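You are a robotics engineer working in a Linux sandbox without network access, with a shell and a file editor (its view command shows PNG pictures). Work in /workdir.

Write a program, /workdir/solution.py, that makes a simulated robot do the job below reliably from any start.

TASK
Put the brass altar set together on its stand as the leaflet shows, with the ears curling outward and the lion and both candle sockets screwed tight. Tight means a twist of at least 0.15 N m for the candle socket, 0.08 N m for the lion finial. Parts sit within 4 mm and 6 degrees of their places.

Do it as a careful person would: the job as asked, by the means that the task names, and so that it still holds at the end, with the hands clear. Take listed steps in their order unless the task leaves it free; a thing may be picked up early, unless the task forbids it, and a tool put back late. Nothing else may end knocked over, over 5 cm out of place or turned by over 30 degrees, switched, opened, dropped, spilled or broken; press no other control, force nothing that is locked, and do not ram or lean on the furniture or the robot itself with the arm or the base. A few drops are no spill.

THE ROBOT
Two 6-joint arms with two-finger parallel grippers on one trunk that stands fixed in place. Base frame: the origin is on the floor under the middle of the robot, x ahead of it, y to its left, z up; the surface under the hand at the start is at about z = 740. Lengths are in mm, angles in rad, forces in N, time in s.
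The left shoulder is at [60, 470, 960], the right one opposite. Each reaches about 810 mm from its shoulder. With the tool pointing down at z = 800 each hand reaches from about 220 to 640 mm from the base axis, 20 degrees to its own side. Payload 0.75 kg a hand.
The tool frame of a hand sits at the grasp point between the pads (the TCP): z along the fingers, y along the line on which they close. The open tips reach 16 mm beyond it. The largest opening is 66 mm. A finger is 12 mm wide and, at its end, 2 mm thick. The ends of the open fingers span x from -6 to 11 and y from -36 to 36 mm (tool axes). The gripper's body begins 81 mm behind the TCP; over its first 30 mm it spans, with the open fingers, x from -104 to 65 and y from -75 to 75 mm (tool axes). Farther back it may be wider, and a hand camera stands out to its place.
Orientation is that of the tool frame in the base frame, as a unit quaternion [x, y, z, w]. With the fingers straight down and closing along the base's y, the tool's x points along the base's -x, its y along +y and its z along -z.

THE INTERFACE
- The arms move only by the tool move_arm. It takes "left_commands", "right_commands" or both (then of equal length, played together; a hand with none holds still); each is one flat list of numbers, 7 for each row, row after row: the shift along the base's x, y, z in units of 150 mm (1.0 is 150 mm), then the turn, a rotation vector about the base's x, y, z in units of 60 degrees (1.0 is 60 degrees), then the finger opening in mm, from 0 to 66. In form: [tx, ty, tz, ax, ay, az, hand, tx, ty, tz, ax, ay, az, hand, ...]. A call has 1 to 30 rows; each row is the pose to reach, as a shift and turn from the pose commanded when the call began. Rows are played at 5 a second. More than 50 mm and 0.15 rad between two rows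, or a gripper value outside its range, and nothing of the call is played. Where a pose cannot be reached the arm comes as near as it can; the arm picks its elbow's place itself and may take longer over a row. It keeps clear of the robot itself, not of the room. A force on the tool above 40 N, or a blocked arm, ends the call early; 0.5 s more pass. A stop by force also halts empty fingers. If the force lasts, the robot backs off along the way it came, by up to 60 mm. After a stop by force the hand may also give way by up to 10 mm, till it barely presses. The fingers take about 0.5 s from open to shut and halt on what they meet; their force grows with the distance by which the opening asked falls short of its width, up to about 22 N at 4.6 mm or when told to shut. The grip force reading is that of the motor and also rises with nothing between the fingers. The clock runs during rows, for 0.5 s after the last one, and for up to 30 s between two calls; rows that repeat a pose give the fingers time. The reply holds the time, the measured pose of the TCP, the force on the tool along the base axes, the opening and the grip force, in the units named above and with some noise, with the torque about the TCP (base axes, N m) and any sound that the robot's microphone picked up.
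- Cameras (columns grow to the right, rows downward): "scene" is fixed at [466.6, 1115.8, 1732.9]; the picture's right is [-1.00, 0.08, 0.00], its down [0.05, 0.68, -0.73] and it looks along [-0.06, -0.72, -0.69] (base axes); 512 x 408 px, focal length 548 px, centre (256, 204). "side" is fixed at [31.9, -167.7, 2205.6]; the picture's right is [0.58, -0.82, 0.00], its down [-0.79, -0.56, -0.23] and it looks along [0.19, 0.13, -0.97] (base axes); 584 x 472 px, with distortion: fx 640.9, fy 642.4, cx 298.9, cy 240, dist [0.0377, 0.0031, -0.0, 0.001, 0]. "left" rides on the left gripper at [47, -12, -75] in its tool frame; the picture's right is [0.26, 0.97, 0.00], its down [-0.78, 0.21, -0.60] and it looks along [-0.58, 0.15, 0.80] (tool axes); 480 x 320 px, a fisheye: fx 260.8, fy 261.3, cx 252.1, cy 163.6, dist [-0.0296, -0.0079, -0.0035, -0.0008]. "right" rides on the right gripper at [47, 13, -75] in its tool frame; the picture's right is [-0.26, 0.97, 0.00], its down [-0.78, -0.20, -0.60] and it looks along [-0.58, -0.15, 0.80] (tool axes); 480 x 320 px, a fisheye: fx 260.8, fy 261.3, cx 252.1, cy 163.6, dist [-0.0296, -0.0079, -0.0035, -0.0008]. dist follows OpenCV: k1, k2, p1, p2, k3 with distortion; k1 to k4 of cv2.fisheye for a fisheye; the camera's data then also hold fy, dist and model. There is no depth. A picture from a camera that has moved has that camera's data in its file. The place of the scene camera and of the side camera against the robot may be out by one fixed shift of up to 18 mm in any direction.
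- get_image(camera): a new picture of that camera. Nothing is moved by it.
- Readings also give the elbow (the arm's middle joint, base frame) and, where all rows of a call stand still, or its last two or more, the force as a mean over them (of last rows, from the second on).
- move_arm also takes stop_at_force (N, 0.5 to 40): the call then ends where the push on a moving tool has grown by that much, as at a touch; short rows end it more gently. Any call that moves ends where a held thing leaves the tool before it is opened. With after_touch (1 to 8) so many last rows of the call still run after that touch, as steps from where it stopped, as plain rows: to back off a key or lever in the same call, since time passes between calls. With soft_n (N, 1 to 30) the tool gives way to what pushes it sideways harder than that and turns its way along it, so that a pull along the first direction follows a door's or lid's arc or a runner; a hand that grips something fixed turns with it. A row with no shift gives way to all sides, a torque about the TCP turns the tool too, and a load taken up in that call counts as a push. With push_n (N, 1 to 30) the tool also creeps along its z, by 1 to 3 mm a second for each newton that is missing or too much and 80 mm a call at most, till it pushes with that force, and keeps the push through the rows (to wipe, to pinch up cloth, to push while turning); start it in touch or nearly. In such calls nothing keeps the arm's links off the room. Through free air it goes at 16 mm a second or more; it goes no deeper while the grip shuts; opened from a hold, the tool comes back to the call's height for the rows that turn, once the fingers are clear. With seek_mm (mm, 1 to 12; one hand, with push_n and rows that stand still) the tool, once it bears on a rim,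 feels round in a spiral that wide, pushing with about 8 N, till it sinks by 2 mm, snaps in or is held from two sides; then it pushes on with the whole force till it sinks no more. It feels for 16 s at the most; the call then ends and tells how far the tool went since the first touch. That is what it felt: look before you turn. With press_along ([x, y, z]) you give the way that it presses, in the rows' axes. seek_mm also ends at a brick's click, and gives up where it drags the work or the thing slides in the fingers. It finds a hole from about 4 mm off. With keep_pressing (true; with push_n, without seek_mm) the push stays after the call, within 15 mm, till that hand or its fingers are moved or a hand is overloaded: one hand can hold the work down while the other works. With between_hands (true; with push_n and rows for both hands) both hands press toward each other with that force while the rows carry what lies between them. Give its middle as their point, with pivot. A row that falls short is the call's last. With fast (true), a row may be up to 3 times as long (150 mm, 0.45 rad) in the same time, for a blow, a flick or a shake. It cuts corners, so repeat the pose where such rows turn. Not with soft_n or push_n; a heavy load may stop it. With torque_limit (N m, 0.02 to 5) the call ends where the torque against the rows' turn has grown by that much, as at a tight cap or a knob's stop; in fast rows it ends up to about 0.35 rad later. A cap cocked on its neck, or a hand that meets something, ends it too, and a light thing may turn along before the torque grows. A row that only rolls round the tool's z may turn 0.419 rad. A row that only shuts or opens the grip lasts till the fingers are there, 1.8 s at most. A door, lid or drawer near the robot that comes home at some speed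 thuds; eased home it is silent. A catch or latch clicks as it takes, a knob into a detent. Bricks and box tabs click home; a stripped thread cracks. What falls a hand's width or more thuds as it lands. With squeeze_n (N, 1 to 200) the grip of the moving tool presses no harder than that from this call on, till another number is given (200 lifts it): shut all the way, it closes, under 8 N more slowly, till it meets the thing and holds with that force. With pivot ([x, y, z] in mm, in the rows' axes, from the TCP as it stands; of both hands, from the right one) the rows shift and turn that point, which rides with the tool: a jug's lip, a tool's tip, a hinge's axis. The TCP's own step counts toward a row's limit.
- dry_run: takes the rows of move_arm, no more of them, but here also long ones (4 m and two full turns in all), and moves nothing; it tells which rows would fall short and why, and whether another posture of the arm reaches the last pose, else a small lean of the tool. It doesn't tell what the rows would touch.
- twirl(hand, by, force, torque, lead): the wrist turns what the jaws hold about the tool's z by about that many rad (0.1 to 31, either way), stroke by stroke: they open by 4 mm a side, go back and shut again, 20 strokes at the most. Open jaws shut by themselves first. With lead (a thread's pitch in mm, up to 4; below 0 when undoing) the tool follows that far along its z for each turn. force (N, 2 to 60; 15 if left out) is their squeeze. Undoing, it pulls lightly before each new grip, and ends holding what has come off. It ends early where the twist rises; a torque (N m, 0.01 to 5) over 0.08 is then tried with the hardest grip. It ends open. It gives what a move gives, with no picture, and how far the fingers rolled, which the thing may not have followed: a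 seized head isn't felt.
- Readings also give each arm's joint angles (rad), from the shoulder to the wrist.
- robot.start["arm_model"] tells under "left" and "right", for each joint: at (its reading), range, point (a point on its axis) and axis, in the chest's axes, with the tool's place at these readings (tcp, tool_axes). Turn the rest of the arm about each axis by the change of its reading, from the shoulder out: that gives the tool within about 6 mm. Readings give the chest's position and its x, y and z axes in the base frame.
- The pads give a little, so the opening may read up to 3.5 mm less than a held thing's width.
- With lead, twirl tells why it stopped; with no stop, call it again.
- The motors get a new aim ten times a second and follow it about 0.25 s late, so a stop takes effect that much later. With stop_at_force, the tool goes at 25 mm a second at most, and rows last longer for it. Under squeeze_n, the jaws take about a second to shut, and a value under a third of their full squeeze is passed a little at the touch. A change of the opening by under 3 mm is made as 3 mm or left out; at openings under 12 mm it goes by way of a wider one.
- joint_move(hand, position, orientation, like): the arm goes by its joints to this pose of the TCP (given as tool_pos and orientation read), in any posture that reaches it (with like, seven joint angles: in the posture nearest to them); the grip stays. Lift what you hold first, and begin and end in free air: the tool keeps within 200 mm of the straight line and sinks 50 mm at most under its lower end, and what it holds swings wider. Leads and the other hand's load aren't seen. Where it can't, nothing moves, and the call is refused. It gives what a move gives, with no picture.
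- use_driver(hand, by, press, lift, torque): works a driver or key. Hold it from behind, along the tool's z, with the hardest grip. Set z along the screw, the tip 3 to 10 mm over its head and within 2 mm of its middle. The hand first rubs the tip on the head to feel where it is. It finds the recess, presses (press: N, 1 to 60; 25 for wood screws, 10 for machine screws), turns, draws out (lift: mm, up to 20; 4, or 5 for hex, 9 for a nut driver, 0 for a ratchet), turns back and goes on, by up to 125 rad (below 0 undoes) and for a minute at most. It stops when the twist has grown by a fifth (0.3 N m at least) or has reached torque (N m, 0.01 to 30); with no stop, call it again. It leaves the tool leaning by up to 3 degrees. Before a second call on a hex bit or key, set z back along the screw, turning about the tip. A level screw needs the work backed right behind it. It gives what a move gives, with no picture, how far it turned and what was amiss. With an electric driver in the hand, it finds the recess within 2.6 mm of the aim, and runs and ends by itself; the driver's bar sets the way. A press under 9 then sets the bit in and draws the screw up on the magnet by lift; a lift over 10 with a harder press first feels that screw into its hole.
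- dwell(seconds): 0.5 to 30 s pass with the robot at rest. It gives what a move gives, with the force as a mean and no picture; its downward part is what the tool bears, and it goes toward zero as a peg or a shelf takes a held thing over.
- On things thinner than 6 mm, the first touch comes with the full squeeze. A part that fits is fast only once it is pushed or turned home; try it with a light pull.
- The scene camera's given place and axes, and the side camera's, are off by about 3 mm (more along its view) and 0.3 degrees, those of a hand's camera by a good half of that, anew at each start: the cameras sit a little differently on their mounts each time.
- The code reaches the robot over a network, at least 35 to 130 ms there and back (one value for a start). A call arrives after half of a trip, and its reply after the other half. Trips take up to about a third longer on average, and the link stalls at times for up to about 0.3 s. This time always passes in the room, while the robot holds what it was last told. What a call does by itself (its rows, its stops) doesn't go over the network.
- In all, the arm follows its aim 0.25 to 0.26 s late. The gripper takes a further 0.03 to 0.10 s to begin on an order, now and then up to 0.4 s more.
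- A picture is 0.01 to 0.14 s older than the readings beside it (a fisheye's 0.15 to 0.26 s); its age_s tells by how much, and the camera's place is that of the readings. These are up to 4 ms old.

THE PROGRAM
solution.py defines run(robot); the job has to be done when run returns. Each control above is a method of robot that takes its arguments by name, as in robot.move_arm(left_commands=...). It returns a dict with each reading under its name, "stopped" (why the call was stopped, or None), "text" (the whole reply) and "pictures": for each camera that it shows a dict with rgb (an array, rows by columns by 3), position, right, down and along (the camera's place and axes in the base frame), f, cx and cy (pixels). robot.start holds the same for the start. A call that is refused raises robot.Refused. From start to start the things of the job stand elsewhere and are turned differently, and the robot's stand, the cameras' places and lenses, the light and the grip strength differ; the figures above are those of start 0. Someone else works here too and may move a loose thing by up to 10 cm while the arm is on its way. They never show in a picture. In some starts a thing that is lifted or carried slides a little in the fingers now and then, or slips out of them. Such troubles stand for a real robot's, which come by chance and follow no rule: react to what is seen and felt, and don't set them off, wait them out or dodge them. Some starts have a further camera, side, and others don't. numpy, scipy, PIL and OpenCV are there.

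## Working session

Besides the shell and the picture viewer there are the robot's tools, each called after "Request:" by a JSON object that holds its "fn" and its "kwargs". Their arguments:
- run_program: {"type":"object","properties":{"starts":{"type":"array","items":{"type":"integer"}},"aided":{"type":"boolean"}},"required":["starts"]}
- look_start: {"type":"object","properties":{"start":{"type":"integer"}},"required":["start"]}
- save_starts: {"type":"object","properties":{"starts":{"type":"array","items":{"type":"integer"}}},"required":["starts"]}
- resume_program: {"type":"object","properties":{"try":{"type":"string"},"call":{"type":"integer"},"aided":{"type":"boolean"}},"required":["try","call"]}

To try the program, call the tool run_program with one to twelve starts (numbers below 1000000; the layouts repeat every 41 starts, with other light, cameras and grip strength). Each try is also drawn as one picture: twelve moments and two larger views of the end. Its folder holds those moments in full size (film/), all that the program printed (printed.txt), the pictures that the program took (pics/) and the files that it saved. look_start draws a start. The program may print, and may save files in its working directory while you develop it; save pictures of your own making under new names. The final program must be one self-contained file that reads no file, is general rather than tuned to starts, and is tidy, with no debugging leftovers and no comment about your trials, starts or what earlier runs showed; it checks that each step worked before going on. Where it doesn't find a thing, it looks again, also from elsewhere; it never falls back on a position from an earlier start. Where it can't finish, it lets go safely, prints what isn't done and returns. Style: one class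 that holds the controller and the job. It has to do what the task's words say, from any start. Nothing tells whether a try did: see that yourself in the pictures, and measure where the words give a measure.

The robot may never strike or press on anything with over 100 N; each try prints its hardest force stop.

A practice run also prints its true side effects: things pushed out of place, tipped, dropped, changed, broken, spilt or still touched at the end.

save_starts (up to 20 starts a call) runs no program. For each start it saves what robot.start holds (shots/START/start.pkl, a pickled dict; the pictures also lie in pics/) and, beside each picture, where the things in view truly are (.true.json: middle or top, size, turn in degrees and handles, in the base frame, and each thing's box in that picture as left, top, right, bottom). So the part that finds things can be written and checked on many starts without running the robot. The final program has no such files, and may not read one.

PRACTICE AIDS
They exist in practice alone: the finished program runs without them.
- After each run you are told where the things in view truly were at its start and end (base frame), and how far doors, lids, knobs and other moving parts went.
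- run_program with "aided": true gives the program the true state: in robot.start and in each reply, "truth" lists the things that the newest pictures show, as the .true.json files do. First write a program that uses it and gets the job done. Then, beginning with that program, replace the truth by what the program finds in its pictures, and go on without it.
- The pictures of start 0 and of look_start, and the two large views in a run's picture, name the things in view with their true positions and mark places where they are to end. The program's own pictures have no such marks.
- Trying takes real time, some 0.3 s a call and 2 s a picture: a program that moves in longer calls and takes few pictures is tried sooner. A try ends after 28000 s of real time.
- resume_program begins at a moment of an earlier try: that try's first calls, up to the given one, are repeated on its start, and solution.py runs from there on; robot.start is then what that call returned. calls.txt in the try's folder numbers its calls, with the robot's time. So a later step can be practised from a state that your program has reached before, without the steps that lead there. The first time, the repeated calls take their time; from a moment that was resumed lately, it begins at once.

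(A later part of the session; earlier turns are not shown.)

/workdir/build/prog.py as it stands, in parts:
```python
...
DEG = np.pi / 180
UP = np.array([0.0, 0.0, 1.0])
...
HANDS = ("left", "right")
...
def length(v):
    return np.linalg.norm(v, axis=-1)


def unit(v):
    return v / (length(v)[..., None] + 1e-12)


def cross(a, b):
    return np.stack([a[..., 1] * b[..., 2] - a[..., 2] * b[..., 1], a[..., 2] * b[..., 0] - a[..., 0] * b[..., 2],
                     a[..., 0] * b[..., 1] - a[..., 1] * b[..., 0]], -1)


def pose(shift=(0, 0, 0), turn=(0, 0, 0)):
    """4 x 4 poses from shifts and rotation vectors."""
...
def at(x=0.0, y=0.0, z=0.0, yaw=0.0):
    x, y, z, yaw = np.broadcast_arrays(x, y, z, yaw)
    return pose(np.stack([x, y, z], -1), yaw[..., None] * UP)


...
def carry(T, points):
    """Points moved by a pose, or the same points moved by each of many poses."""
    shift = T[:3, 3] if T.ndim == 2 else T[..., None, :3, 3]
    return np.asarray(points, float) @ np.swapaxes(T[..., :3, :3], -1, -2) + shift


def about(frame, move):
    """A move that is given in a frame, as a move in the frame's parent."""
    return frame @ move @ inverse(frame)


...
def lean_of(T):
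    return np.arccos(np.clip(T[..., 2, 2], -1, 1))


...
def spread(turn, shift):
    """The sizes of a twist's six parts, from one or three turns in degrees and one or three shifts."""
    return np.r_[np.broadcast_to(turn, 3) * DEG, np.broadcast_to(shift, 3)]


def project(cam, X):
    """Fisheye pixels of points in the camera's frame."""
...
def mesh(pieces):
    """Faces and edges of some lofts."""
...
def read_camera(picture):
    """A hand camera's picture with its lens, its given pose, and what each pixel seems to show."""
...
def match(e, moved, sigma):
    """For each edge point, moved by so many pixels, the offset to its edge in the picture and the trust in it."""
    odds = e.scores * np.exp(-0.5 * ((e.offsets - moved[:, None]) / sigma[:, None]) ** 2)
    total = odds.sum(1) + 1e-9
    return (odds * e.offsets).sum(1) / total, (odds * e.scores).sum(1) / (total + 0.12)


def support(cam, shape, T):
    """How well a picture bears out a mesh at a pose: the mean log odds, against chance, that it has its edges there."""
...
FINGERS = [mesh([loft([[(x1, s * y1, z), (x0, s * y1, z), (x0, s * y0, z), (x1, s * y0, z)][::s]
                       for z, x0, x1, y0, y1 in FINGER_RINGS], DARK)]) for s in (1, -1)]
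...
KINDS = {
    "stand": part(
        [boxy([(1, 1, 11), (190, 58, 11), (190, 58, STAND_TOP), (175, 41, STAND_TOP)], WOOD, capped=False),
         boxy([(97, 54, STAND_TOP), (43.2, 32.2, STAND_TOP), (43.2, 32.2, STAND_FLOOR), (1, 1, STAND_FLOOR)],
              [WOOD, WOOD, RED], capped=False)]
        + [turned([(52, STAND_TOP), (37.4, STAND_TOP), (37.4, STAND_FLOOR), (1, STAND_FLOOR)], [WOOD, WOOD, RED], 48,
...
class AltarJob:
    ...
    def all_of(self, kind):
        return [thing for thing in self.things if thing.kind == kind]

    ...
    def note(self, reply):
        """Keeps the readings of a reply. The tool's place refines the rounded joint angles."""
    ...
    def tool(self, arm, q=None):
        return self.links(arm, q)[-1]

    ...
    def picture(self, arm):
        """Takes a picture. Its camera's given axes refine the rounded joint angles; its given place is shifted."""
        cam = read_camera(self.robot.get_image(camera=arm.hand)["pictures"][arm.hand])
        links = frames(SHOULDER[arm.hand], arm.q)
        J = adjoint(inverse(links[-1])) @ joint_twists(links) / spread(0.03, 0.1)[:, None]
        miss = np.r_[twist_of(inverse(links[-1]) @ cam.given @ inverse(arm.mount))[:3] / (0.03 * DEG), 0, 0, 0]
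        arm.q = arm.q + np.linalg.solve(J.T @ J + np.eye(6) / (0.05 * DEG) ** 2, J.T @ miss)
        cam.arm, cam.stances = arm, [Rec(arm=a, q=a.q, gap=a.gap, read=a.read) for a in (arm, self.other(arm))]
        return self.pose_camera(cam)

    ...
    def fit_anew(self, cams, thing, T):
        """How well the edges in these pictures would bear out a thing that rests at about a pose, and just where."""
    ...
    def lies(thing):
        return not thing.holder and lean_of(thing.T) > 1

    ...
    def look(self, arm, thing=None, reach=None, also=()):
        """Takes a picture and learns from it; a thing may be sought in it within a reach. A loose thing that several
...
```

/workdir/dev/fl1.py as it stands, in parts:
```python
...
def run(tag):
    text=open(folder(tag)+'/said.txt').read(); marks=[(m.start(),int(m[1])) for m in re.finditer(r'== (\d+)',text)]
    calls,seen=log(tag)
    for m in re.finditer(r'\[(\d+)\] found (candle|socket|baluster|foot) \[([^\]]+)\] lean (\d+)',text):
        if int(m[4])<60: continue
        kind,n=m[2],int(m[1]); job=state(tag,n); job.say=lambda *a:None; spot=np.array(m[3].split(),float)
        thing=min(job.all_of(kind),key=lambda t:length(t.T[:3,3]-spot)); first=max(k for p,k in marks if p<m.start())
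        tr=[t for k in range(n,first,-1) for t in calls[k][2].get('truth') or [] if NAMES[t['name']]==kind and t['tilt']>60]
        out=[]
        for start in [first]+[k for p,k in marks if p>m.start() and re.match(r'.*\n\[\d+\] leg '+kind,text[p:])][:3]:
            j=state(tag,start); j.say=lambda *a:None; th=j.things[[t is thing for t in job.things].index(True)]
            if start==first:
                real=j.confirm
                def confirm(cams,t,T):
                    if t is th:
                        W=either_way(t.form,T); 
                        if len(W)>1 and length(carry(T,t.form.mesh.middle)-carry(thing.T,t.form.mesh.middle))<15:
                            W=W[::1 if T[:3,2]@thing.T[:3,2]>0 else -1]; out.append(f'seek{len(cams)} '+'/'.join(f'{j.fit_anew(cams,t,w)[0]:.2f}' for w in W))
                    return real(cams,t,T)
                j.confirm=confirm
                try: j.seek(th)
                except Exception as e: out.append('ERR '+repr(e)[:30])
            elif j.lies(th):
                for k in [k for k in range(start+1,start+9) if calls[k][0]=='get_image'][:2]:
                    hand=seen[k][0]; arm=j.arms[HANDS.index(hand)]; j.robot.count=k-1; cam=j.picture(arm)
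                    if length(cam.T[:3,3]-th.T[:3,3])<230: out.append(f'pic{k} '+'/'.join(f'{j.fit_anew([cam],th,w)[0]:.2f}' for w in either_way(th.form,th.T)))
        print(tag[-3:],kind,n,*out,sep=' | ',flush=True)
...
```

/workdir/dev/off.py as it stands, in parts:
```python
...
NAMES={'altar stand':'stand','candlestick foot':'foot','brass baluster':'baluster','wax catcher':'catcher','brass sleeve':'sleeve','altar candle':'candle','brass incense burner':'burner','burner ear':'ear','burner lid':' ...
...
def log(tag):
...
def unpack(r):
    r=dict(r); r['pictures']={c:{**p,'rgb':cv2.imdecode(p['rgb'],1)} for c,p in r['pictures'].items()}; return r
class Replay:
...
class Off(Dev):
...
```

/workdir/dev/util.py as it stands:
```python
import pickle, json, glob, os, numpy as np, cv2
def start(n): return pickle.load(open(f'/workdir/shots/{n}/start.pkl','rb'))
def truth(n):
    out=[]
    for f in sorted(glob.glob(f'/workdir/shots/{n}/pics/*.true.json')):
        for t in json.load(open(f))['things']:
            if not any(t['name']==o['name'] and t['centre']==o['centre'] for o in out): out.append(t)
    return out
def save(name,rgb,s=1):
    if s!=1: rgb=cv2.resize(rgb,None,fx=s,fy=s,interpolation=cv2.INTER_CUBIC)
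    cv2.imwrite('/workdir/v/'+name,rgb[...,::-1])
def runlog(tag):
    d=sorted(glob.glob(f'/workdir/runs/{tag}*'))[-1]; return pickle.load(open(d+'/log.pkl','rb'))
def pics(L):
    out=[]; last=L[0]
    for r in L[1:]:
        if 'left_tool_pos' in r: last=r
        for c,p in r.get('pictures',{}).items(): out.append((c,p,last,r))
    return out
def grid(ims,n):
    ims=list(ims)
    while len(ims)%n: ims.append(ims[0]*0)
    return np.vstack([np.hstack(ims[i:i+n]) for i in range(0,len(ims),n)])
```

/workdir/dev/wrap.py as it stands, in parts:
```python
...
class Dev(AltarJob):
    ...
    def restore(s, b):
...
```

```bash
cd /workdir; cat src/f_plan.py
```

```text
    # ------------------------------------------------------------ planning

    def solids(self, without=()):
        """The solids of the things that stand about."""
        return self.ghosts + [entry for thing in self.things for entry in placed(thing.form.solids, thing.T)
                              if not (thing.lost or thing.holder or any(thing is other for other in without))]

    @contextlib.contextmanager
    def supposing(self, ghosts):
        """Plans as if these solids stood there already."""
        self.ghosts = list(ghosts)
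        yield
        self.ghosts = []

    def fixed_solids(self, arm, parked=False):
        """The table, the robot's platform and the other arm, as it stands or at its rest."""
        other = self.other(arm)
        links = self.links(other, REST * MIRROR[other.hand] if parked else None)
        limbs = [(links[5] @ at(-20, 0, -105), np.array([88, 78, 122]), 30)]
        limbs += [(links[link] @ at(z=150), np.array([55, 55, 195]), 55) for link in (1, 2)]
        return [solid(2000, 2000, 0, TABLE_Z)] + ROBOT_SOLIDS + limbs

    def free_space(self, T, balls, solids):
        """For each pose, how far balls that ride on it are from the solids and from things that aren't of the job."""
        cells = np.rint((carry(T, balls[:, :3]) - np.r_[GRID[0, 0], TABLE_Z + CELL]) / (2 * CELL)).astype(int)
        room = self.room[tuple(np.moveaxis(np.clip(cells, 0, np.array(self.room.shape) - 1), -1, 0))]
        return np.minimum(clearance(T, balls, solids), (room - balls[:, 3] - CELL).min(-1))

    def strain(self, arm, P, load=0.0, limit=LIFTING):
        """How awkward tool poses are for an arm's joints, and for its shoulder's motor under a load."""
        q = self.joints(arm, P)
        ends = (ramp(q - LOWER, *MARGINS[0]) + ramp(UPPER - q, *MARGINS[1])).sum(-1) + ramp(wrist_lead(q), 65, 100)
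        if load > HEAVY:
            ends = ends + ramp(limit - weight_torques(q, load)[..., 1], 0, limit - LIFTING + 1.4)
        return 1.5 * ends + 2 * ramp(q[..., 4], 7 * DEG, 28 * DEG) + 0.15 * q[..., 3] ** 2 + 0.03 * q[..., 5] ** 2

    def crowding(self, arm, P, opening, thing, bases):
        """How closely the arm passes other things at these tool poses; the fingers may be near the thing's bases."""
        fixed, others = self.fixed_solids(arm, True), self.solids([thing, *bases])
        below = [entry for base in bases for entry in placed(base.form.solids, base.T)]
        cost = 2 * ramp(self.free_space(P, GRIPPER_BALLS, fixed + others + below), 3, 25)
        rows = np.flatnonzero(np.isfinite(cost))
        P, fingers = P[rows], finger_balls(opening)
        links = self.links(arm, self.joints(arm, P))
        cost[rows] += (2 * ramp(self.free_space(P, fingers, others + fixed[1:]), 1.5, 14)
                       + 0.5 * ramp(clearance(P, fingers, below + fixed[:1]), 0, 5)
                       + sum(ramp(self.free_space(links[link], balls, fixed + others + below), 8, 35)
                             for link, balls in LINK_BALLS))
        return cost

    def grip_costs(self, arm, thing, places, holds, rise, bases=(), keep=24, limit=LIFTING, low=False):
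        """The cost of each hold at each place, and of the way up from it, for each of the places' like turns. A low
        way leads back instead, out from under the robot's platform."""
        P = places[:, None] @ np.array([hold.T for hold in holds])[:, None]
        stages = [(0, 0), (rise + 20, 0), (35, 35), (17, 17)] + [(h, 0) for h in np.arange(25, rise + 10, 30)]
        stages = [(0, 0), (13, 45), (-12, 45), (0, 22)] if low else stages
        cost = self.strain(arm, P, thing.form.kg, limit)
        for stage in stages[1:3]:
            rows = np.isfinite(cost)
            cost[rows] = np.maximum(cost[rows], self.strain(arm, raised(P[rows], *stage)))
        cost[cost > np.sort(cost, -1)[..., min(keep, cost.shape[-1]) - 1, None]] = np.inf
        widths, worst = np.array([hold.width for hold in holds])[:, None], np.zeros(cost.shape)
        for width, stage in itertools.product(np.unique(widths), stages):
            rows = np.isfinite(cost + worst) & (widths == width)
            if rows.any():
                worst[rows] = np.maximum(worst[rows], self.crowding(arm, raised(P[rows], *stage), opening_for(width),
                                                                    thing, bases))
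        return cost + worst

    def goal(self, seat):
        if seat.base is None:
            return seat.T
        return (seat.base.thing.T if seat.base.thing else self.goal(seat.base)) @ seat.T

    def turns_at(self, seat, thing):
        """The ways in which a thing may be turned in a seat. The lion may face either ear."""
        count = 2 if thing.kind == "lion" and seat.base else thing.form.turns
        return at(yaw=np.arange(count) * 2 * np.pi / count)

    def bases_of(self, seat):
        """The things under a seat."""
        bases = [] if seat.base is None else [seat.base.thing] + self.bases_of(seat.base)
        return bases + [s.thing for s in self.seats if seat.base is s.base and s.done and s.T[2, 3] < seat.T[2, 3]]

    def pick_costs(self, arm, thing, holds):
        """What each hold costs at a thing's like turns, and those turns. Weight beside a grip twists the pads."""
        places = thing.T @ at(yaw=np.arange(thing.form.turns) * 2 * np.pi / thing.form.turns)
        bases, rise = (self.bases_of(thing.seat), thing.seat.rise) if thing.seat else ([], 15)
        bases = bases + [self.rack] * (not self.rack.lost and thing.kind in RACKED)
        levers = length((np.array([hold.point for hold in holds]) - thing.form.mesh.V.mean(0)) @ thing.T[:2, :3].T)
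        costs = self.grip_costs(arm, thing, places[None], holds, rise, bases)[0]
        return costs + (thing.form.kg * levers[:, None] / 8) ** 2, places

    def seat_costs(self, arm, thing, seat, holds):
        """What each hold costs at each turn in a seat. A grip that is made may use the room that a thread leaves."""
        places = raised(self.goal(seat), 0.6 * seat.rest * (thing.holder is arm)) @ self.turns_at(seat, thing)
        return self.grip_costs(arm, thing, places[None], holds, seat.rise, self.bases_of(seat), limit=LOWERING)[0]

    def sway(self, arm, thing, seat, holds, starts):
        """The cost of tilting a heavy thing, which would swing in the pads, on the way from its start to a seat."""
        tools = np.array([hold.T for hold in holds])[:, None]
        first = self.joints(arm, starts[..., None, :, :] @ tools)
        last = self.joints(arm, self.goal(seat) @ self.turns_at(seat, thing) @ tools)
        tilt = lean_of(self.tool(arm, (first + last) / 2) @ inverse(tools))
        return (thing.form.kg > HEAVY) * (tilt / (28 * DEG)) ** 2

    @staticmethod
    def grip_on(thing):
        """The hold in which a thing truly is."""
        return Rec(T=inverse(thing.T), width=thing.holder.hold.width)

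    @staticmethod
    def lies(thing):
        return not thing.holder and lean_of(thing.T) > 1

    def spare_places(self, thing, count):
        """Poses at which a thing could be set down on the table: steadily, or as it lies."""
        form, rests = thing.form, thing.form.rests[:thing.form.steady]
        if self.lies(thing) and all(rest[2, :3] @ thing.T[2, :3] < 0.9 for rest in rests):
            rests = rests + [grounded(form.mesh, thing.T)]
        footing = length(carry(np.array(rests), form.mesh.V)[..., :2]).max()
        cells = GRID[::2, ::2][self.bare > form.mesh.radius + 15]
        cells = cells[(cells[:, 0] > 240) & (length(cells - (400, 0)) < 520)]
        cells = cells[self.rng.permutation(len(cells))[:12 * count]]
        apart = clearance(at(*cells.T, TABLE_Z + 10), np.zeros((1, 4)), self.solids([thing]), 150.0)
        cells = cells[apart > footing + 22][:count]
        yaws = self.rng.uniform(0, 2 * np.pi, len(cells))
        return at(*cells.T, TABLE_Z, yaws) @ self.rng.choice(rests, len(cells))

    def relay_costs(self, thing, holds):
        """Places on the table, and what each hold costs each arm there."""
        places = self.spare_places(thing, 60 if thing.form.turns > 2 else 240)
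        turned = places[:, None] @ at(yaw=np.arange(thing.form.turns) * 2 * np.pi / thing.form.turns)
        costs = [self.grip_costs(arm, thing, turned, holds, 15, keep=2).min(2) for arm in self.arms]
        return places, np.stack(costs, 1)

    def swap_costs(self, thing, holds):
        """Poses in the air, and for each pair of a left and a right hold the best pose to change hands and its cost."""
        count = 1500
        poses = pose(self.rng.uniform((280, -200, 860), (560, 250, 1060), (count, 3)),
                     Rotation.from_quat(self.rng.normal(size=(count, 4))).as_rotvec())
        tools, solids = np.array([hold.T for hold in holds]), self.solids([thing])
        costs, hand = [], np.r_[GRIPPER_BALLS[::2], finger_balls(30)[::4]]
        for arm in self.arms:
            P = poses @ tools[:, None]
            cost = self.strain(arm, P)
            cost[cost > 1.5] = np.inf
            rows = np.isfinite(cost)
            space = self.free_space(P[rows], hand, solids + self.fixed_solids(arm)[:-3])
            cost[rows] += self.strain(arm, raised(P[rows], 0, 45)) + ramp(space, 35, 40)
            costs.append(cost + 0.004 * (poses[:, 2, 3] - 860))
        balls = [np.r_[GRIPPER_BALLS + [0, 0, 0, 10], finger_balls(opening_for(hold.width)), finger_balls(hold.width)]
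                 for hold in holds]
        spots = [carry(hold.T, b[:, :3]) for hold, b in zip(holds, balls)]
        total, best = np.full((2, len(holds), len(holds)), np.inf)
        for h, k in itertools.product(range(len(holds)), repeat=2):
            both = costs[0][h] + costs[1][k]
            if tools[h, :3, 2] @ tools[k, :3, 2] < 0.2 and both.min() < 3:
                apart = (cdist(spots[h], spots[k]) - balls[h][:, 3:] - balls[k][:, 3]).min()
                total[h, k], best[h, k] = both.min() + ramp(apart, 3, 10), both.argmin()
        return poses[np.where(np.isfinite(total), best, 0).astype(int)], total

    def pinches(self, arm, thing):
        """The best of many level pinches across the middle of a small lying thing, which may turn in them; a round
        one is best pinched squarely. They may be a little off the middle where the arm gets no farther."""
        points = carry(thing.T, thing.form.mesh.V)
        middle, low, high = (points.min(0) + points.max(0)) / 2, (-4, -9, 0, 0, 0), (4, 9, 4, 360 * DEG, 50 * DEG)
        ahead, side, up, yaw, pitch = self.rng.uniform(low, high, (120000, 5)).T
        P = at(*middle, yaw) @ pose(np.c_[ahead, side, up], pitch[:, None] * [0, -1, 0]) @ DOWN @ at(-2.5, 0, -12)
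        own = 1.5 + np.minimum(ahead - 2, 0) ** 2 / 6 + side ** 2 / 60 + up ** 2 / 10
        cost = self.strain(arm, P)
        rows = np.flatnonzero(np.isfinite(cost))[:5000]
        P, own, cost = P[rows], own[rows], cost[rows]
        own += ramp(clearance(P, finger_balls(66), placed(thing.form.solids, thing.T)), 0, 6)
        own += 2 * (thing.form.turns > 2) * np.sin(2 * np.arccos(P[:, :3, 1] @ thing.T[:3, 2])) ** 2
        cost += own + self.crowding(arm, P, 66, thing, [])
        least, back = 0.55 * np.ptp(thing.form.mesh.V, axis=0).min(), inverse(thing.T)
        return [Rec(T=back @ P[k], point=carry(back, middle), width=52, least=least, cost=own[k])
                for k in np.argsort(cost)[:min(12, np.isfinite(cost).sum())]]

    def pinch_leg(self, arm, thing, places, onward):
        """The best way to pinch a lying thing and lay it down with the same side up, where it can be taken well."""
        holds, alike = self.pinches(arm, thing), places[:, 2, :3] @ thing.T[2, :3] > 0.9
        if not (holds and alike.any()):
            return Rec(cost=np.inf)
        up, back = (self.grip_costs(arm, thing, thing.T[None, None], holds, 15, low=low)[0, :, 0] for low in (0, 1))
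        picks = np.where(up < np.inf, up, back + 2) + [hold.cost + self.shun(thing, arm, hold) for hold in holds]
        costs = self.grip_costs(arm, thing, places[alike][:, None], holds, 15)[..., 0]
        costs += picks + np.minimum(onward[alike, None], 30)
        p, h = np.unravel_index(np.argmin(costs), costs.shape)
        return Rec(cost=costs[p, h], arm=arm, hold=holds[h], seat=spot_at(places[alike][p]))

    def slide_leg(self, thing, ends, ghosts):
        """The best way to drag a thing straight along the table, to where it can be lifted."""
        form, count = thing.form, 400
        moves = at(*self.rng.uniform(-260, 260, (2, count)), 0, self.rng.normal(0, 15, count) * DEG)
        places = about(pose(thing.T[:3, 3]), moves) @ thing.T
        ways = np.array([between(thing.T, place, np.linspace(0, 1, 16)) for place in places])
        cells = np.rint((ways[:, -1, :2, 3] - GRID[0, 0]) / (2 * CELL)).astype(int)
        space = self.free_space(ways[:, 1:], form.balls, self.solids([thing]) + ROBOT_SOLIDS).min(1)
        keep = (space > 5) & (self.bare[tuple(np.clip(cells, 0, np.array(self.bare.shape) - 1).T)] > 45)
        ways, turns = ways[keep], at(yaw=np.arange(form.turns) * 2 * np.pi / form.turns)
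        holds, legs = form.drags, [Rec(cost=np.inf)]
        if not len(ways):
            return legs[0]
        with self.supposing(ghosts):
            onward = np.min([self.grip_costs(arm, thing, ways[:, -1, None] @ turns, form.holds, 15).min(2) + end
                             for arm, end in zip(self.arms, ends)], (0, 2))
        onward += (RELAY_COST + ramp(space[keep], 5, 20) + 0.005 * length(moves[keep, :3, 3])
                   + 2 * abs(yaw_of(moves[keep])))
        for arm, turn in itertools.product(self.arms, turns):
            costs = self.grip_costs(arm, thing, ways[:, ::5] @ turn, holds, -10, limit=DRAGGING).max(2)
            costs += onward[:, None] + [hold.cost + self.shun(thing, arm, hold) for hold in holds]
            for p, h in np.argwhere(costs <= costs.min(initial=1e3))[:1]:
                legs.append(Rec(cost=costs[p, h], arm=arm, hold=holds[h], slide=(turn, ways[p, -1])))
        return min(legs, key=lambda leg: leg.cost)

    def shun(self, thing, arm, hold):
        """The cost of a grip for the times that it has failed."""
        return 0.7 * sum(entry[0] is thing and entry[1] is arm and abs(entry[2].T - hold.T)[:3, :3].max() < 0.1
                         and length(entry[2].T[:3, 3] - hold.T[:3, 3]) < 3 for entry in self.shunned)

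    def plan(self, thing, seat, relay=True, ghosts=()):
        """The cheapest way for a thing to its seat: straight, or with changes of grip on the table or in the air.
        Gives the cost and the first leg: its arm and hold, and the seat, or the pose and hold to change hands in.
        Without a seat, the thing is to go to a place on the table where it can be taken in spite of the ghosts."""
        holds = list(thing.form.holds)
        own = np.array([hold.cost for hold in holds])
        if thing.holder:
            holds.append(self.grip_on(thing))
            own, picks = np.r_[own, np.inf], np.full((2, len(holds)), np.inf)
            picks[HANDS.index(thing.holder.hand), -1], starts = 0, [self.where(thing)] * 2
        else:
            options = [self.pick_costs(arm, thing, holds) for arm in self.arms]
            picks = np.array([costs.min(1) + own for costs, _ in options])
            starts = [places[costs.argmin(1)] for costs, places in options]
        picks += [[self.shun(thing, arm, hold) for hold in holds] for arm in self.arms]
        ends, direct = np.full((2,) + picks.shape, np.inf)
        for a, arm in enumerate(self.arms if seat else ()):
            costs = self.seat_costs(arm, thing, seat, holds)
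            ends[a], direct[a] = costs.min(1), picks[a] + (costs + self.sway(arm, thing, seat, holds, starts[a])).min(1)
        a, h = np.unravel_index(np.argmin(direct), direct.shape)
        legs = [Rec(cost=direct[a, h] + 2.2 * (thing.holder.misses if thing.holder else 0), arm=self.arms[a],
                    hold=holds[h], seat=seat)]
        if relay and legs[0].cost > RELAY_COST + 1.5:
            with self.supposing(ghosts):
                places, there = self.relay_costs(thing, holds)
            poses, swaps = self.swap_costs(thing, holds)
            swaps = np.array([swaps, swaps.T]) + (RELAY_COST if seat and thing.form.kg < HEAVY else np.inf)
            way = RELAY_COST + 0.002 * length(places[:, :3, 3] - self.where(thing)[:3, 3])
            onward = ends if seat else np.zeros(ends.shape)
            for _ in range(3):
                rest = way + (there + own + onward).min((1, 2))
                by_table = there + rest[:, None, None]
                by_air = swaps + (own + onward[::-1])[:, None]
                onward = np.minimum(onward, np.minimum(by_table.min(0, initial=np.inf), by_air.min(2)))
            if len(places):
                p, a, h = np.unravel_index(np.argmin(by_table + picks), by_table.shape)
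                legs.append(Rec(cost=by_table[p, a, h] + picks[a, h], arm=self.arms[a], hold=holds[h],
                                seat=spot_at(places[p])))
            a, h, k = np.unravel_index(np.argmin(by_air + picks[..., None]), by_air.shape)
            legs.append(Rec(cost=by_air[a, h, k] + picks[a, h], arm=self.arms[a], hold=holds[h],
                            swap=(poses[(h, k)[::1 - 2 * a]], holds[k])))
            awkward = picks.min() > 2 or min(leg.cost for leg in legs) == np.inf
            if awkward and thing.form.kg > HEAVY and not (thing.holder or thing.seat):
                legs.append(self.slide_leg(thing, own + onward, ghosts))
            elif awkward and self.lies(thing):
                legs += [self.pinch_leg(arm, thing, places, rest) for arm in self.arms]
        return min(legs, key=lambda leg: leg.cost)

    def best_stroke(self, seat):
        """The arm, the hold and the falling yaws, 5 degrees apart, of the best stroke for screwing a part."""
        thing, holds, options = seat.thing, seat.thing.form.thread.holds, []
        yaws = -np.arange(144) * 5 * DEG
        places = pose(thing.T[:3, 3]) @ at(yaw=yaws)
        for arm in self.arms:
            costs = self.grip_costs(arm, thing, places[None, :72], holds, -10, self.bases_of(seat), 72)
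            for hold, cost in zip(holds, np.tile(costs[0], 2)):
                smooth = np.r_[False, abs(np.diff(self.joints(arm, places @ hold.T), axis=0)).max(1) < 16 * DEG]
                for limit in (1.5, 2.5, 4.0):
                    first = 0
                    for k in range(144):
                        if cost[k] > limit or not smooth[k]:
                            first = k + 1
                        elif k - first >= 8:
                            effort = 30 / (k - first) + 0.35 * limit + 2 * hold.cost
                            options.append((effort, arm, hold, yaws[first:k + 1]))
        if not options:
            raise RuntimeError(f"no hand can turn the {thing.kind}")
        return min(options, key=lambda option: option[0])[1:]

    def level_ways(self, arm, q):
        """Stops on some ways to these joint angles along which the tool only turns about the upright."""
        start, end = self.tool(arm), self.tool(arm, q)
        yaw, shares, ways = yaw_of(end @ inverse(start)), np.linspace(0, 1, 10), []
        for turn, a, b in itertools.product((yaw, yaw - 2 * np.pi * np.sign(yaw)), *[(0, 25, 50, 90, 140)] * 2):
            spots = np.linspace(start[:3, 3] + a * UP, end[:3, 3] + b * UP, len(shares))
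            ways.append(self.joints(arm, pose(spots) @ at(yaw=turn * shares) @ pose(-start[:3, 3]) @ start))
        return ways

    def route(self, arm, q, opening):
        """The shortest of some ways to these joint angles that keeps clear of everything, and its room to spare.
        An empty hand keeps high; a load stays low, and a heavy one, which would swing in the pads, upright."""
        heavy = arm.held and arm.held.form.kg > HEAVY
        balls = np.r_[GRIPPER_BALLS, finger_balls(arm.gap if arm.held else max(opening, arm.gap))]
        if arm.held:
            balls = np.r_[balls, np.c_[carry(arm.held.T, arm.held.form.balls[:, :3]), arm.held.form.balls[:, 3]]]
        solids, lift = self.solids() + self.fixed_solids(arm), np.array([0, -1, 0.15, 0, 0.85, 0]) * DEG
        ways = [[arm.q + a * lift, q + b * lift] for a, b in itertools.product((0, 3, 6, 10, 15, 22, 30), repeat=2)]
        ways += [[end + self.rng.uniform(0, 35) * lift + self.rng.normal(0, size, 6) * [4, 6, 12, 10, 15, 15] * DEG
                  for end in (arm.q, q)] for size in np.linspace(0.3, 2, 120)]
        ways += self.level_ways(arm, q) if heavy else []
        ways = [np.array([arm.q, *np.clip(way, *ROOMY), q]) for way in ways]
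        best = (-np.inf, None)
        for stops in sorted(ways, key=lambda way: length(np.diff(way, axis=0) * [3, 3, 2, 1, 1, 0.5]).sum()):
            count = np.ceil(length(np.diff(stops, axis=0) * [3, 3, 2, 1, 1, 0.6]) / (6 * DEG)).astype(int) + 1
            way = np.concatenate([np.linspace(*ends, n) for *ends, n in zip(stops, stops[1:], count)])
            links = self.links(arm, way)
            space = np.min([self.free_space(links[link], b, solids) for link, b in LINK_BALLS + [(5, balls)]]
                           + [wrist_lead(way) - 45], 0)
            height = (carry(links[5], balls[:, :3])[..., 2] - balls[:, 3]).min(1) - TABLE_Z
            first, last = (length(links[5][:, :3, 3] - links[5][end, :3, 3]) for end in (0, -1))
            spare = space + 3 - np.minimum(np.minimum(space[0] + 0.15 * first, space[-1] + 0.15 * last), 28)
            if heavy:
                lean = np.arccos(np.clip((links[5] @ arm.held.T)[:, 2, 2], -1, 1))
                spare = np.minimum(spare, 0.5 * (16 - (lean - max(lean[0], lean[-1])) / DEG))
            elif not arm.held:
                wanted = np.minimum(np.minimum(height[0] + 0.6 * first, height[-1] + 0.6 * last), 190)
                spare = np.minimum(spare, 0.05 * (height - wanted + 30))
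            best = max(best, (spare.min() + 3 * min(space.min() - min(space[0], space[-1], 3), 0), stops[1:]),
                       key=lambda entry: entry[0])
            if best[0] >= 0:
                break
        return best

    def travel(self, arm, q, opening=None):
        opening = arm.opening if opening is None else opening
        spare, stops = self.route(arm, q, opening)
        if spare < -3: self.say("travel spare", round(spare, 1))  # dev
        if spare < -20:
            raise RuntimeError(f"the {arm.hand} arm has no free way")
        if self.swing(arm, stops, 24.0 if arm.held else 36.0, opening=opening):
            raise RuntimeError(f"the {arm.hand} arm was stopped on its way")

    def other(self, arm):
        return self.arms[arm is self.arms[0]]

    def park(self, arm):
        if not arm.held and abs(arm.q - REST * MIRROR[arm.hand]).max() > 6 * DEG:
            self.travel(arm, REST * MIRROR[arm.hand])

    def viewpoint(self, arm, points, shunned=(), steep=0.0, nearest=140.0):
        """Joint angles, with a free way there, at which an arm's camera shows some points well: from across the
        shunned lines of sight, and with a sight that falls by about so much. None if there are none."""
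        count, middle = 8000, np.mean(points, 0)
        sight = unit(self.rng.normal(size=(count, 3)))
        sight[:, 2] = -abs(sight[:, 2])
        far = self.rng.uniform(nearest, nearest + 300, count)
        right = unit(cross(sight, self.rng.normal(size=(count, 3))))
        eye = pose(middle - far[:, None] * sight)
        eye[:, :3, :3] = np.stack([right, cross(sight, right), sight], -1)
        P = eye @ pose(turn=(-14 * DEG, 0, 0)) @ inverse(arm.mount)
        q = self.joints(arm, P)
        cost = 0.5 * self.strain(arm, P) + far / 80 + 4 * (sight[:, 2] + steep) ** 2
        cost[((q < ROOMY[0]) | (q > ROOMY[1])).any(1)] = np.inf
        cost += sum(3 * (sight @ line) ** 2 for line in shunned)
        order = np.argsort(cost)[:500]
        order = order[np.isfinite(cost[order])]
        P, eye, cost = P[order], eye[order, :3, 3], cost[order]
        solids, q = self.solids() + self.fixed_solids(arm), self.joints(arm, P)
        links, other = self.links(arm, q), self.other(arm)
        for link, balls in LINK_BALLS + [(5, np.r_[GRIPPER_BALLS, finger_balls(66)])]:
            cost += ramp(self.free_space(links[link], balls, solids), 25, 40)
        balls = np.r_[GRIPPER_BALLS, finger_balls(other.gap)]
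        spots = carry(self.tool(other), balls[:, :3])
        for point in points:
            rays = unit(eye - point)
            reach = np.clip((spots - point) @ rays.T, 0, 500)
            miss = length((spots - point)[:, None] - reach[..., None] * rays) - balls[:, 3:]
            marks = pose(point + rays[:, None] * np.arange(16, 220, 6)[:, None])
            hidden = (miss.min(0) < 1) | (clearance(marks, np.zeros((1, 4)), self.solids(), 5.0).min(1) < 0)
            cost += 6.0 * hidden / len(points)
        return next((q[k] for k in np.argsort(cost)[:6] if np.isfinite(cost[k]) and self.route(arm, q[k], 66)[0] > -8),
                    None)
```

```bash
cd /workdir/dev; export OMP_NUM_THREADS=1; cat > fl2.py <<'E'
"""python fl2.py KIND RUN..: support of a held round part as believed and end for end, in the pictures."""
from off import *
kind=sys.argv[1]; form=KINDS[kind]
flip=about(pose(form.mesh.middle),pose(turn=(np.pi,0,0)))
for run in sys.argv[2:]:
  for d in sorted(glob.glob(f'/workdir/runs/{run}*')):
    tag=d.split('/')[-1]
    if not os.path.exists(d+'/log.pkl'): continue
    calls,seen=log(tag); out=[]
    for n in sorted(seen):
        if n not in calls or not calls[n][2].get('pictures'): continue
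        hand,T,F,th=seen[n]
        held=[x for x in th if x[0]==kind and x[4]]
        if not held: continue
        cam=read_camera(list(unpack(calls[n][2])['pictures'].values())[0]); cam.T=np.eye(4)
        cam.bodies=list(zip(FINGERS*2,F))+[(KINDS[k].mesh,a) for k,b,a,fit,h in th if not h]
        P=held[0][2]; W=T@P
        if W[2,3]<900 and False: continue
        far=length(P[:3,3])
        if far<140: continue
        s=[max(support(cam,form.mesh,P@at(z=z)@f) for z in np.arange(-4,4.1,1)) for f in (np.eye(4),flip)]
        tilt=[t['tilt'] for t in calls[n][2].get('truth') or [] if NAMES[t['name']]==kind and length(np.array(t['centre'])-carry(W,form.mesh.middle))<25]
        out.append(f'{n}:{s[0]:.2f}/{s[1]:.2f}{tilt}')
    print(tag,' '.join(out),flush=True)
E
time python fl2.py candle 042 039_start104 039_start110
```

```text
042_start111 
042_start112 685:1.21/1.05[2] 687:1.21/1.10[1] 730:1.28/1.07[3] 732:1.30/1.13[0]
042_start113 589:1.00/0.64[1] 611:1.06/0.65[0] 613:1.08/0.68[1] 615:0.58/0.49[2] 617:1.19/1.12[2] 619:1.14/1.11[1] 621:0.89/0.58[1] 624:0.90/0.56[0] 626:0.90/0.54[1] 628:0.92/0.53[1] 630:0.92/0.52[1] 643:1.13/0.54[90] 651:1.14/0.80[2] 653:1.21/0.84[1] 655:0.99/0.51[1] 657:1.24/0.86[1]
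042_start114 586:1.15/1.16[0] 588:1.16/1.04[0] 642:1.25/1.03[1] 644:1.23/0.98[0]
042_start115 
042_start117 711:1.20/1.06[2] 713:1.01/0.91[0] 717:1.15/0.98[0] 721:0.96/0.81[0] 753:0.99/0.82[1] 755:1.12/0.90[1]
042_start118 611:1.15/1.06[1] 613:1.13/1.03[0] 650:0.98/0.87[179] 652:0.93/0.99[179] 739:0.49/0.05[179] 741:0.44/-0.01[179] 743:0.46/0.01[179] 745:0.48/0.00[179] 747:0.44/0.08[179] 749:0.47/0.11[179] 792:0.58/0.24[178] 794:0.54/0.20[179] 796:0.56/0.26[179] 798:0.55/0.20[180] 800:0.60/0.32[180] 802:0.62/0.27[180]
042_start119 679:1.11/0.54[1] 698:0.91/0.51[0] 701:0.59/0.23[1] 703:0.33/0.25[1] 705:1.10/1.03[1] 707:1.15/1.10[0] 709:0.60/0.33[0] 711:0.26/0.17[0] 714:0.33/0.18[0] 716:0.42/0.17[0] 718:0.49/0.17[1] 739:1.19/0.96[1] 741:1.17/0.94[1]
039_start104 654:1.32/1.24[1] 656:1.28/1.18[1] 687:0.95/1.13[179] 689:1.00/1.08[180]
039_start110 608:1.07/0.89[2] 610:1.04/0.81[0] 665:1.18/1.15[179] 667:1.17/1.11[179] 701:0.77/0.31[180] 703:0.77/0.29[179] 705:0.76/0.29[179] 707:0.73/0.31[179] 709:0.79/0.33[180] 779:0.54/0.02[179] 781:0.60/0.02[179] 783:0.62/0.05[180] 785:0.61/0.09[180] 787:0.68/0.21[180] 789:0.65/0.22[180] 806:0.57/0.28[179] 808:0.58/0.35[179] 810:0.58/0.33[179] 812:0.54/0.32[178] 814:0.52/0.32[179]
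real	0m15.437s
user	0m13.868s
sys	0m0.597s
```

```bash
cd /workdir/dev; export OMP_NUM_THREADS=1; python - <<'E'
from off import *
ims=[]
for tag,ns in (('042_start118',(611,650,652,633,636,641)),('039_start110',(608,665,667)),('039_start104',(654,687,689))):
    L=log(tag)
    for n in ns:
        hand,T,F,th=L[1][n]
        p=list(unpack(L[0][n][2])['pictures'].values())[0]; cam=read_camera(p)
        c=sorted([x for x in th if x[0]=='candle'],key=lambda x:(not x[4],length(x[2][:3,3])))[0]
        uv=project(cam,carry(c[2],KINDS['candle'].mesh.middle)[None])[0].astype(int)
        im=cv2.copyMakeBorder(np.array(p['rgb']),100,100,100,100,0)
        r=55 if length(c[2][:3,3])>160 else 99
        im=cv2.resize(im[uv[1]+100-r:uv[1]+100+r,uv[0]+100-r:uv[0]+100+r],(330,330),interpolation=cv2.INTER_CUBIC)
        cv2.putText(im,f'{tag[-3:]} {n}',(5,18),0,.6,(255,255,0),2); ims.append(im)
im=np.vstack([np.hstack(ims[i:i+4]) for i in (0,4,8)])
cv2.imwrite('/workdir/v/fl.png',im[...,::-1])
E
```

```text
(no output)
```

View /workdir/v/fl.png

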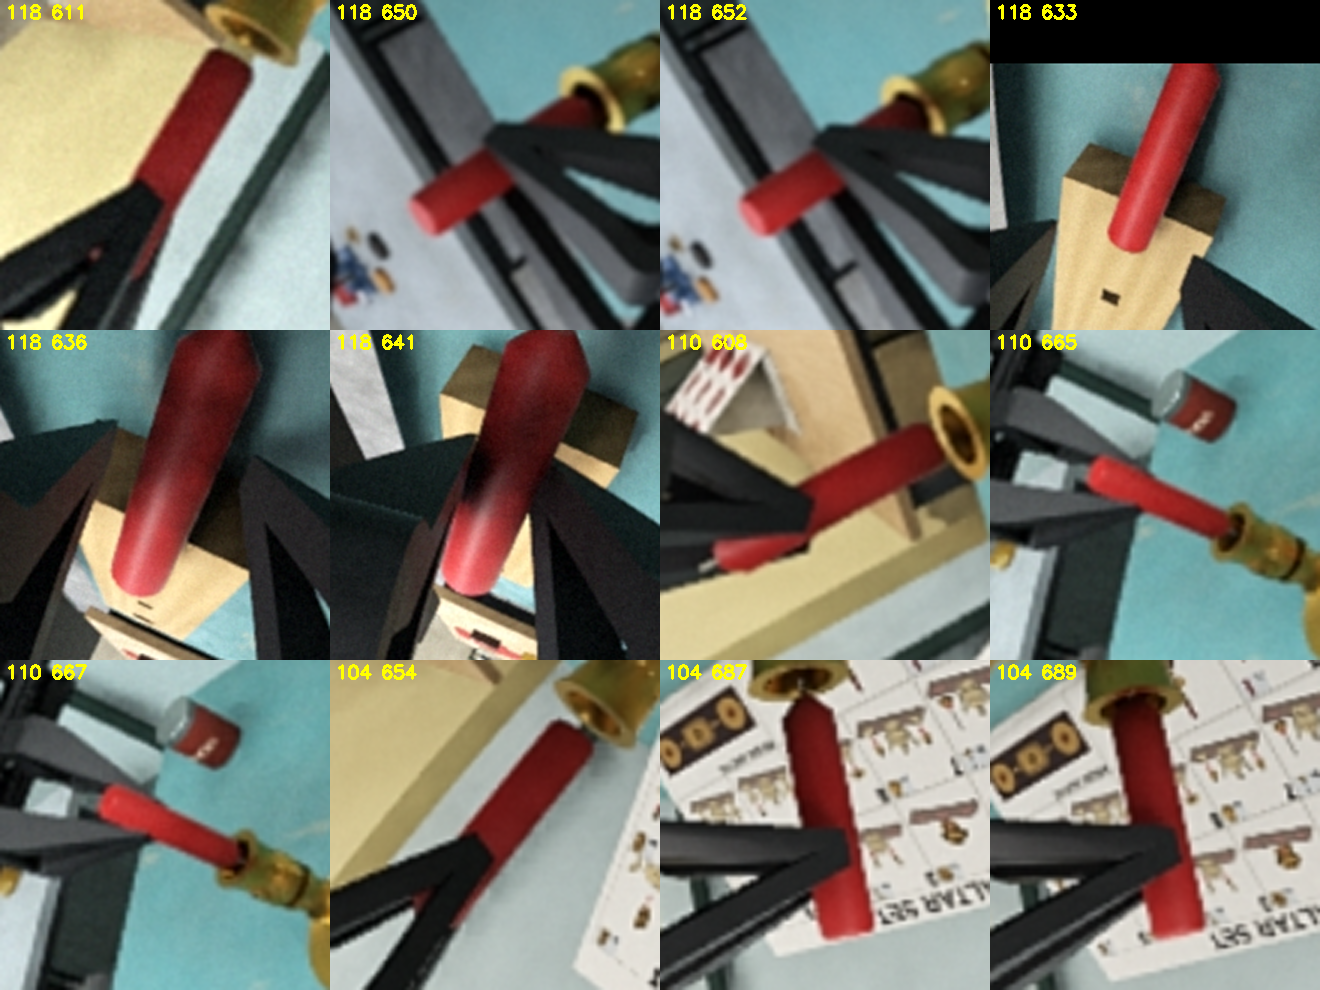

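```bash
cd /workdir/dev; export OMP_NUM_THREADS=1; cat > fl3.py <<'E'
"""python fl3.py RUN..: second opinion on the way a lying round part points, from the two close pictures before a grip."""
from off import *
def flips(form,T):
    mid=carry(T,form.mesh.middle); axis=unit(cross(T[:3,2],cross(UP,T[:3,2])))
    return [T,about(pose(mid),pose(turn=np.pi*axis))@T]
for run in sys.argv[1:]:
  for d in sorted(glob.glob(f'/workdir/runs/{run}*')):
    tag=d.split('/')[-1]
    if not os.path.exists(d+'/said.txt'): continue
    lines=open(d+'/said.txt').read().split('\n'); calls=None
    for i,l in enumerate(lines):
        m=re.match(r'\[(\d+)\] leg (candle|socket|sleeve|baluster|foot) (left|right)',l)
        if not m or not lines[i-1].startswith('==') or not (len(lines)>i+2 and ' near ' in lines[i+1]): continue
        n0,kind,hand=int(m[1]),m[2],m[3]
        ats=[x for x in lines[i+2:i+4] if '] at ' in x]
        if not ats: continue
        near,at_=int(re.match(r'\[(\d+)',lines[i+1])[1]),int(re.match(r'\[(\d+)',ats[0])[1])
        if not os.path.exists(f'{d}/state_{n0}.z'): continue
        job=Off.__new__(Off); job.restore(zlib.decompress(open(f'{d}/state_{n0}.z','rb').read()))
        lying=[t for t in job.all_of(kind) if not t.lost and job.lies(t)]
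        if not lying: continue
        calls=calls or log(tag)[0]; job.robot=Replay(calls,n0); job.say=lambda *a:None
        arm=job.arms[HANDS.index(hand)]; cams=[]; thing=None
        for n in range(n0+1,at_+1):
            if calls[n][0]=='get_image':
                job.robot.count=n-1
                if thing is None:
                    thing=min(lying,key=lambda t:length(t.T[:3,3]-job.tool(arm)[:3,3]))
                    if length(thing.T[:3,3]-job.tool(arm)[:3,3])>130: break
                cams.append(job.look(arm,thing,spread((0,0,0),(12,12,0))*(1 if not cams else .4)))
            else: job.note(calls[n][2])
        if len(cams)<2: continue
        res=[[job.fit_anew(c,thing,T)[0] for T in flips(thing.form,thing.T)] for c in (cams[:1],cams[1:],cams)]
        # truth: tilt when it is next set into its seat
        later=[t['tilt'] for n in range(at_,min(at_+45,max(calls))) for t in calls[n][2].get('truth') or [] if NAMES[t['name']]==kind and t['centre'][2]>900]
        print(tag,n0,kind,'lean',round(lean_of(thing.T)/DEG),' '.join(f'{a:.2f}/{b:.2f}' for a,b in res),'max tilt later',max(later[-6:],default=None),flush=True)
E
time python fl3.py 042 039 041
```

```text
042_start111 350 baluster lean 104 1.06/0.16 0.66/0.10 0.84/0.12 max tilt later 0
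042_start112 403 baluster lean 105 1.03/0.24 0.92/0.07 0.91/0.16 max tilt later 2
042_start112 610 socket lean 85 0.98/0.56 0.76/0.28 0.88/0.47 max tilt later 0
042_start112 711 candle lean 88 1.31/1.00 1.06/0.82 1.18/0.82 max tilt later 0
042_start113 335 baluster lean 105 0.93/0.04 0.80/0.13 0.77/0.02 max tilt later 1
042_start113 552 socket lean 85 0.98/0.41 0.98/0.11 0.96/0.34 max tilt later 0
042_start113 634 candle lean 88 1.25/1.06 1.17/0.97 1.17/1.02 max tilt later 1
042_start114 315 baluster lean 105 1.01/0.32 0.85/0.09 0.90/0.14 max tilt later 1
042_start114 527 socket lean 86 0.90/0.83 0.93/0.47 0.87/0.58 max tilt later 0
042_start114 605 candle lean 90 1.17/1.31 0.68/0.75 0.87/1.00 max tilt later 1
042_start114 625 candle lean 90 1.39/1.11 0.81/0.56 1.10/0.82 max tilt later 1
042_start115 346 baluster lean 103 1.23/0.46 0.88/0.42 1.06/0.38 max tilt later 2
042_start115 547 socket lean 85 0.95/0.20 0.81/0.08 0.87/0.19 max tilt later 0
042_start117 380 baluster lean 105 0.93/0.22 0.61/0.35 0.76/0.15 max tilt later 1
042_start117 400 baluster lean 105 1.09/0.11 0.72/0.06 0.83/0.08 max tilt later 1
042_start117 642 socket lean 85 0.90/0.69 0.91/0.10 0.91/0.36 max tilt later 0
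042_start117 738 candle lean 89 1.23/1.04 0.98/0.78 1.07/0.92 max tilt later 1
042_start118 348 baluster lean 105 1.14/0.41 1.05/0.45 1.05/0.43 max tilt later 1
042_start118 549 socket lean 85 0.88/0.46 0.74/0.27 0.79/0.36 max tilt later 0
042_start118 630 candle lean 66 0.93/1.07 0.72/0.76 0.82/0.92 max tilt later 180
042_start119 60 socket lean 86 0.73/0.61 0.80/0.52 0.75/0.52 max tilt later None
042_start119 422 baluster lean 105 0.56/0.13 0.21/0.24 0.36/0.16 max tilt later 1
042_start119 443 baluster lean 105 1.02/-0.06 0.67/-0.00 0.82/0.02 max tilt later 1
042_start119 646 socket lean 86 0.95/0.53 0.61/0.32 0.71/0.36 max tilt later 0
042_start119 722 candle lean 90 1.16/1.01 0.92/0.85 1.05/0.95 max tilt later 1
039_start103 290 baluster lean 101 0.88/0.05 0.55/0.14 0.73/-0.05 max tilt later 0
039_start103 497 socket lean 86 0.88/0.59 0.90/0.39 0.87/0.46 max tilt later 0
039_start103 579 candle lean 90 1.16/1.12 0.67/0.67 0.85/0.84 max tilt later 0
039_start103 600 candle lean 90 1.44/1.19 1.38/1.02 1.39/1.07 max tilt later 0
039_start104 373 baluster lean 104 1.20/0.42 1.05/0.32 1.11/0.33 max tilt later 1
039_start104 397 baluster lean 105 1.08/0.08 0.74/0.04 0.83/0.06 max tilt later 1
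039_start104 525 sleeve lean 90 0.95/1.02 1.04/1.05 0.99/1.02 max tilt later 1
039_start104 671 candle lean 90 1.24/1.44 1.15/1.40 1.15/1.37 max tilt later 180
039_start106 345 baluster lean 105 1.04/0.37 0.77/0.01 0.90/0.19 max tilt later 2
039_start106 487 sleeve lean 91 0.97/0.98 1.03/1.03 0.96/0.97 max tilt later 1
039_start106 560 socket lean 85 0.73/0.41 0.69/0.16 0.68/0.32 max tilt later 0
039_start106 644 candle lean 89 1.19/1.04 1.14/0.95 1.16/0.96 max tilt later 1
039_start107 391 baluster lean 105 0.94/0.07 0.71/0.07 0.79/0.05 max tilt later 1
039_start107 543 sleeve lean 90 0.89/0.91 0.74/0.74 0.78/0.81 max tilt later 180
039_start107 617 socket lean 90 1.09/0.51 0.98/0.51 0.99/0.49 max tilt later 0
039_start107 705 candle lean 90 0.83/0.68 0.60/0.53 0.61/0.51 max tilt later 0
039_start107 734 candle lean 89 1.37/1.13 0.84/0.63 1.08/0.93 max tilt later 1
039_start107 760 candle lean 92 1.40/1.14 0.80/0.94 1.29/0.98 max tilt later 2
039_start108 357 baluster lean 105 1.07/0.08 0.55/0.09 0.78/0.05 max tilt later 1
039_start108 485 sleeve lean 90 0.88/0.93 0.79/0.73 0.82/0.79 max tilt later 180
039_start108 572 socket lean 86 0.92/0.44 0.68/0.15 0.79/0.28 max tilt later 0
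039_start108 660 candle lean 91 0.98/0.71 0.68/0.48 0.84/0.59 max tilt later 1
039_start109 59 socket lean 85 0.72/0.25 0.90/0.27 0.80/0.29 max tilt later None
039_start109 393 baluster lean 105 1.09/0.12 0.68/0.22 0.85/0.08 max tilt later 0
039_start109 502 sleeve lean 90 0.98/1.05 0.98/1.01 0.89/0.93 max tilt later 1
039_start109 527 sleeve lean 91 1.14/1.14 1.02/1.05 1.03/1.04 max tilt later 1
039_start109 584 socket lean 85 0.95/0.15 0.70/0.21 0.81/0.16 max tilt later 0
039_start109 662 candle lean 92 1.24/1.02 1.20/0.98 1.19/0.97 max tilt later 1
039_start110 332 baluster lean 103 1.23/0.37 0.77/0.31 0.98/0.38 max tilt later 2
039_start110 462 sleeve lean 90 1.05/1.05 0.97/0.99 0.91/0.91 max tilt later 1
039_start110 544 socket lean 86 0.91/0.31 0.64/0.12 0.75/0.18 max tilt later 0
039_start110 627 candle lean 88 1.18/1.35 0.68/0.89 0.94/1.14 max tilt later 180
039_start110 647 candle lean 89 1.09/1.48 1.16/1.35 1.13/1.40 max tilt later 180
041_start98 63 baluster lean 106 0.58/0.38 0.45/0.46 0.53/0.32 max tilt later 1
041_start98 83 baluster lean 105 0.89/-0.01 0.51/0.17 0.70/0.02 max tilt later 1
real	0m43.220s
user	0m39.993s
sys	0m0.861s
```

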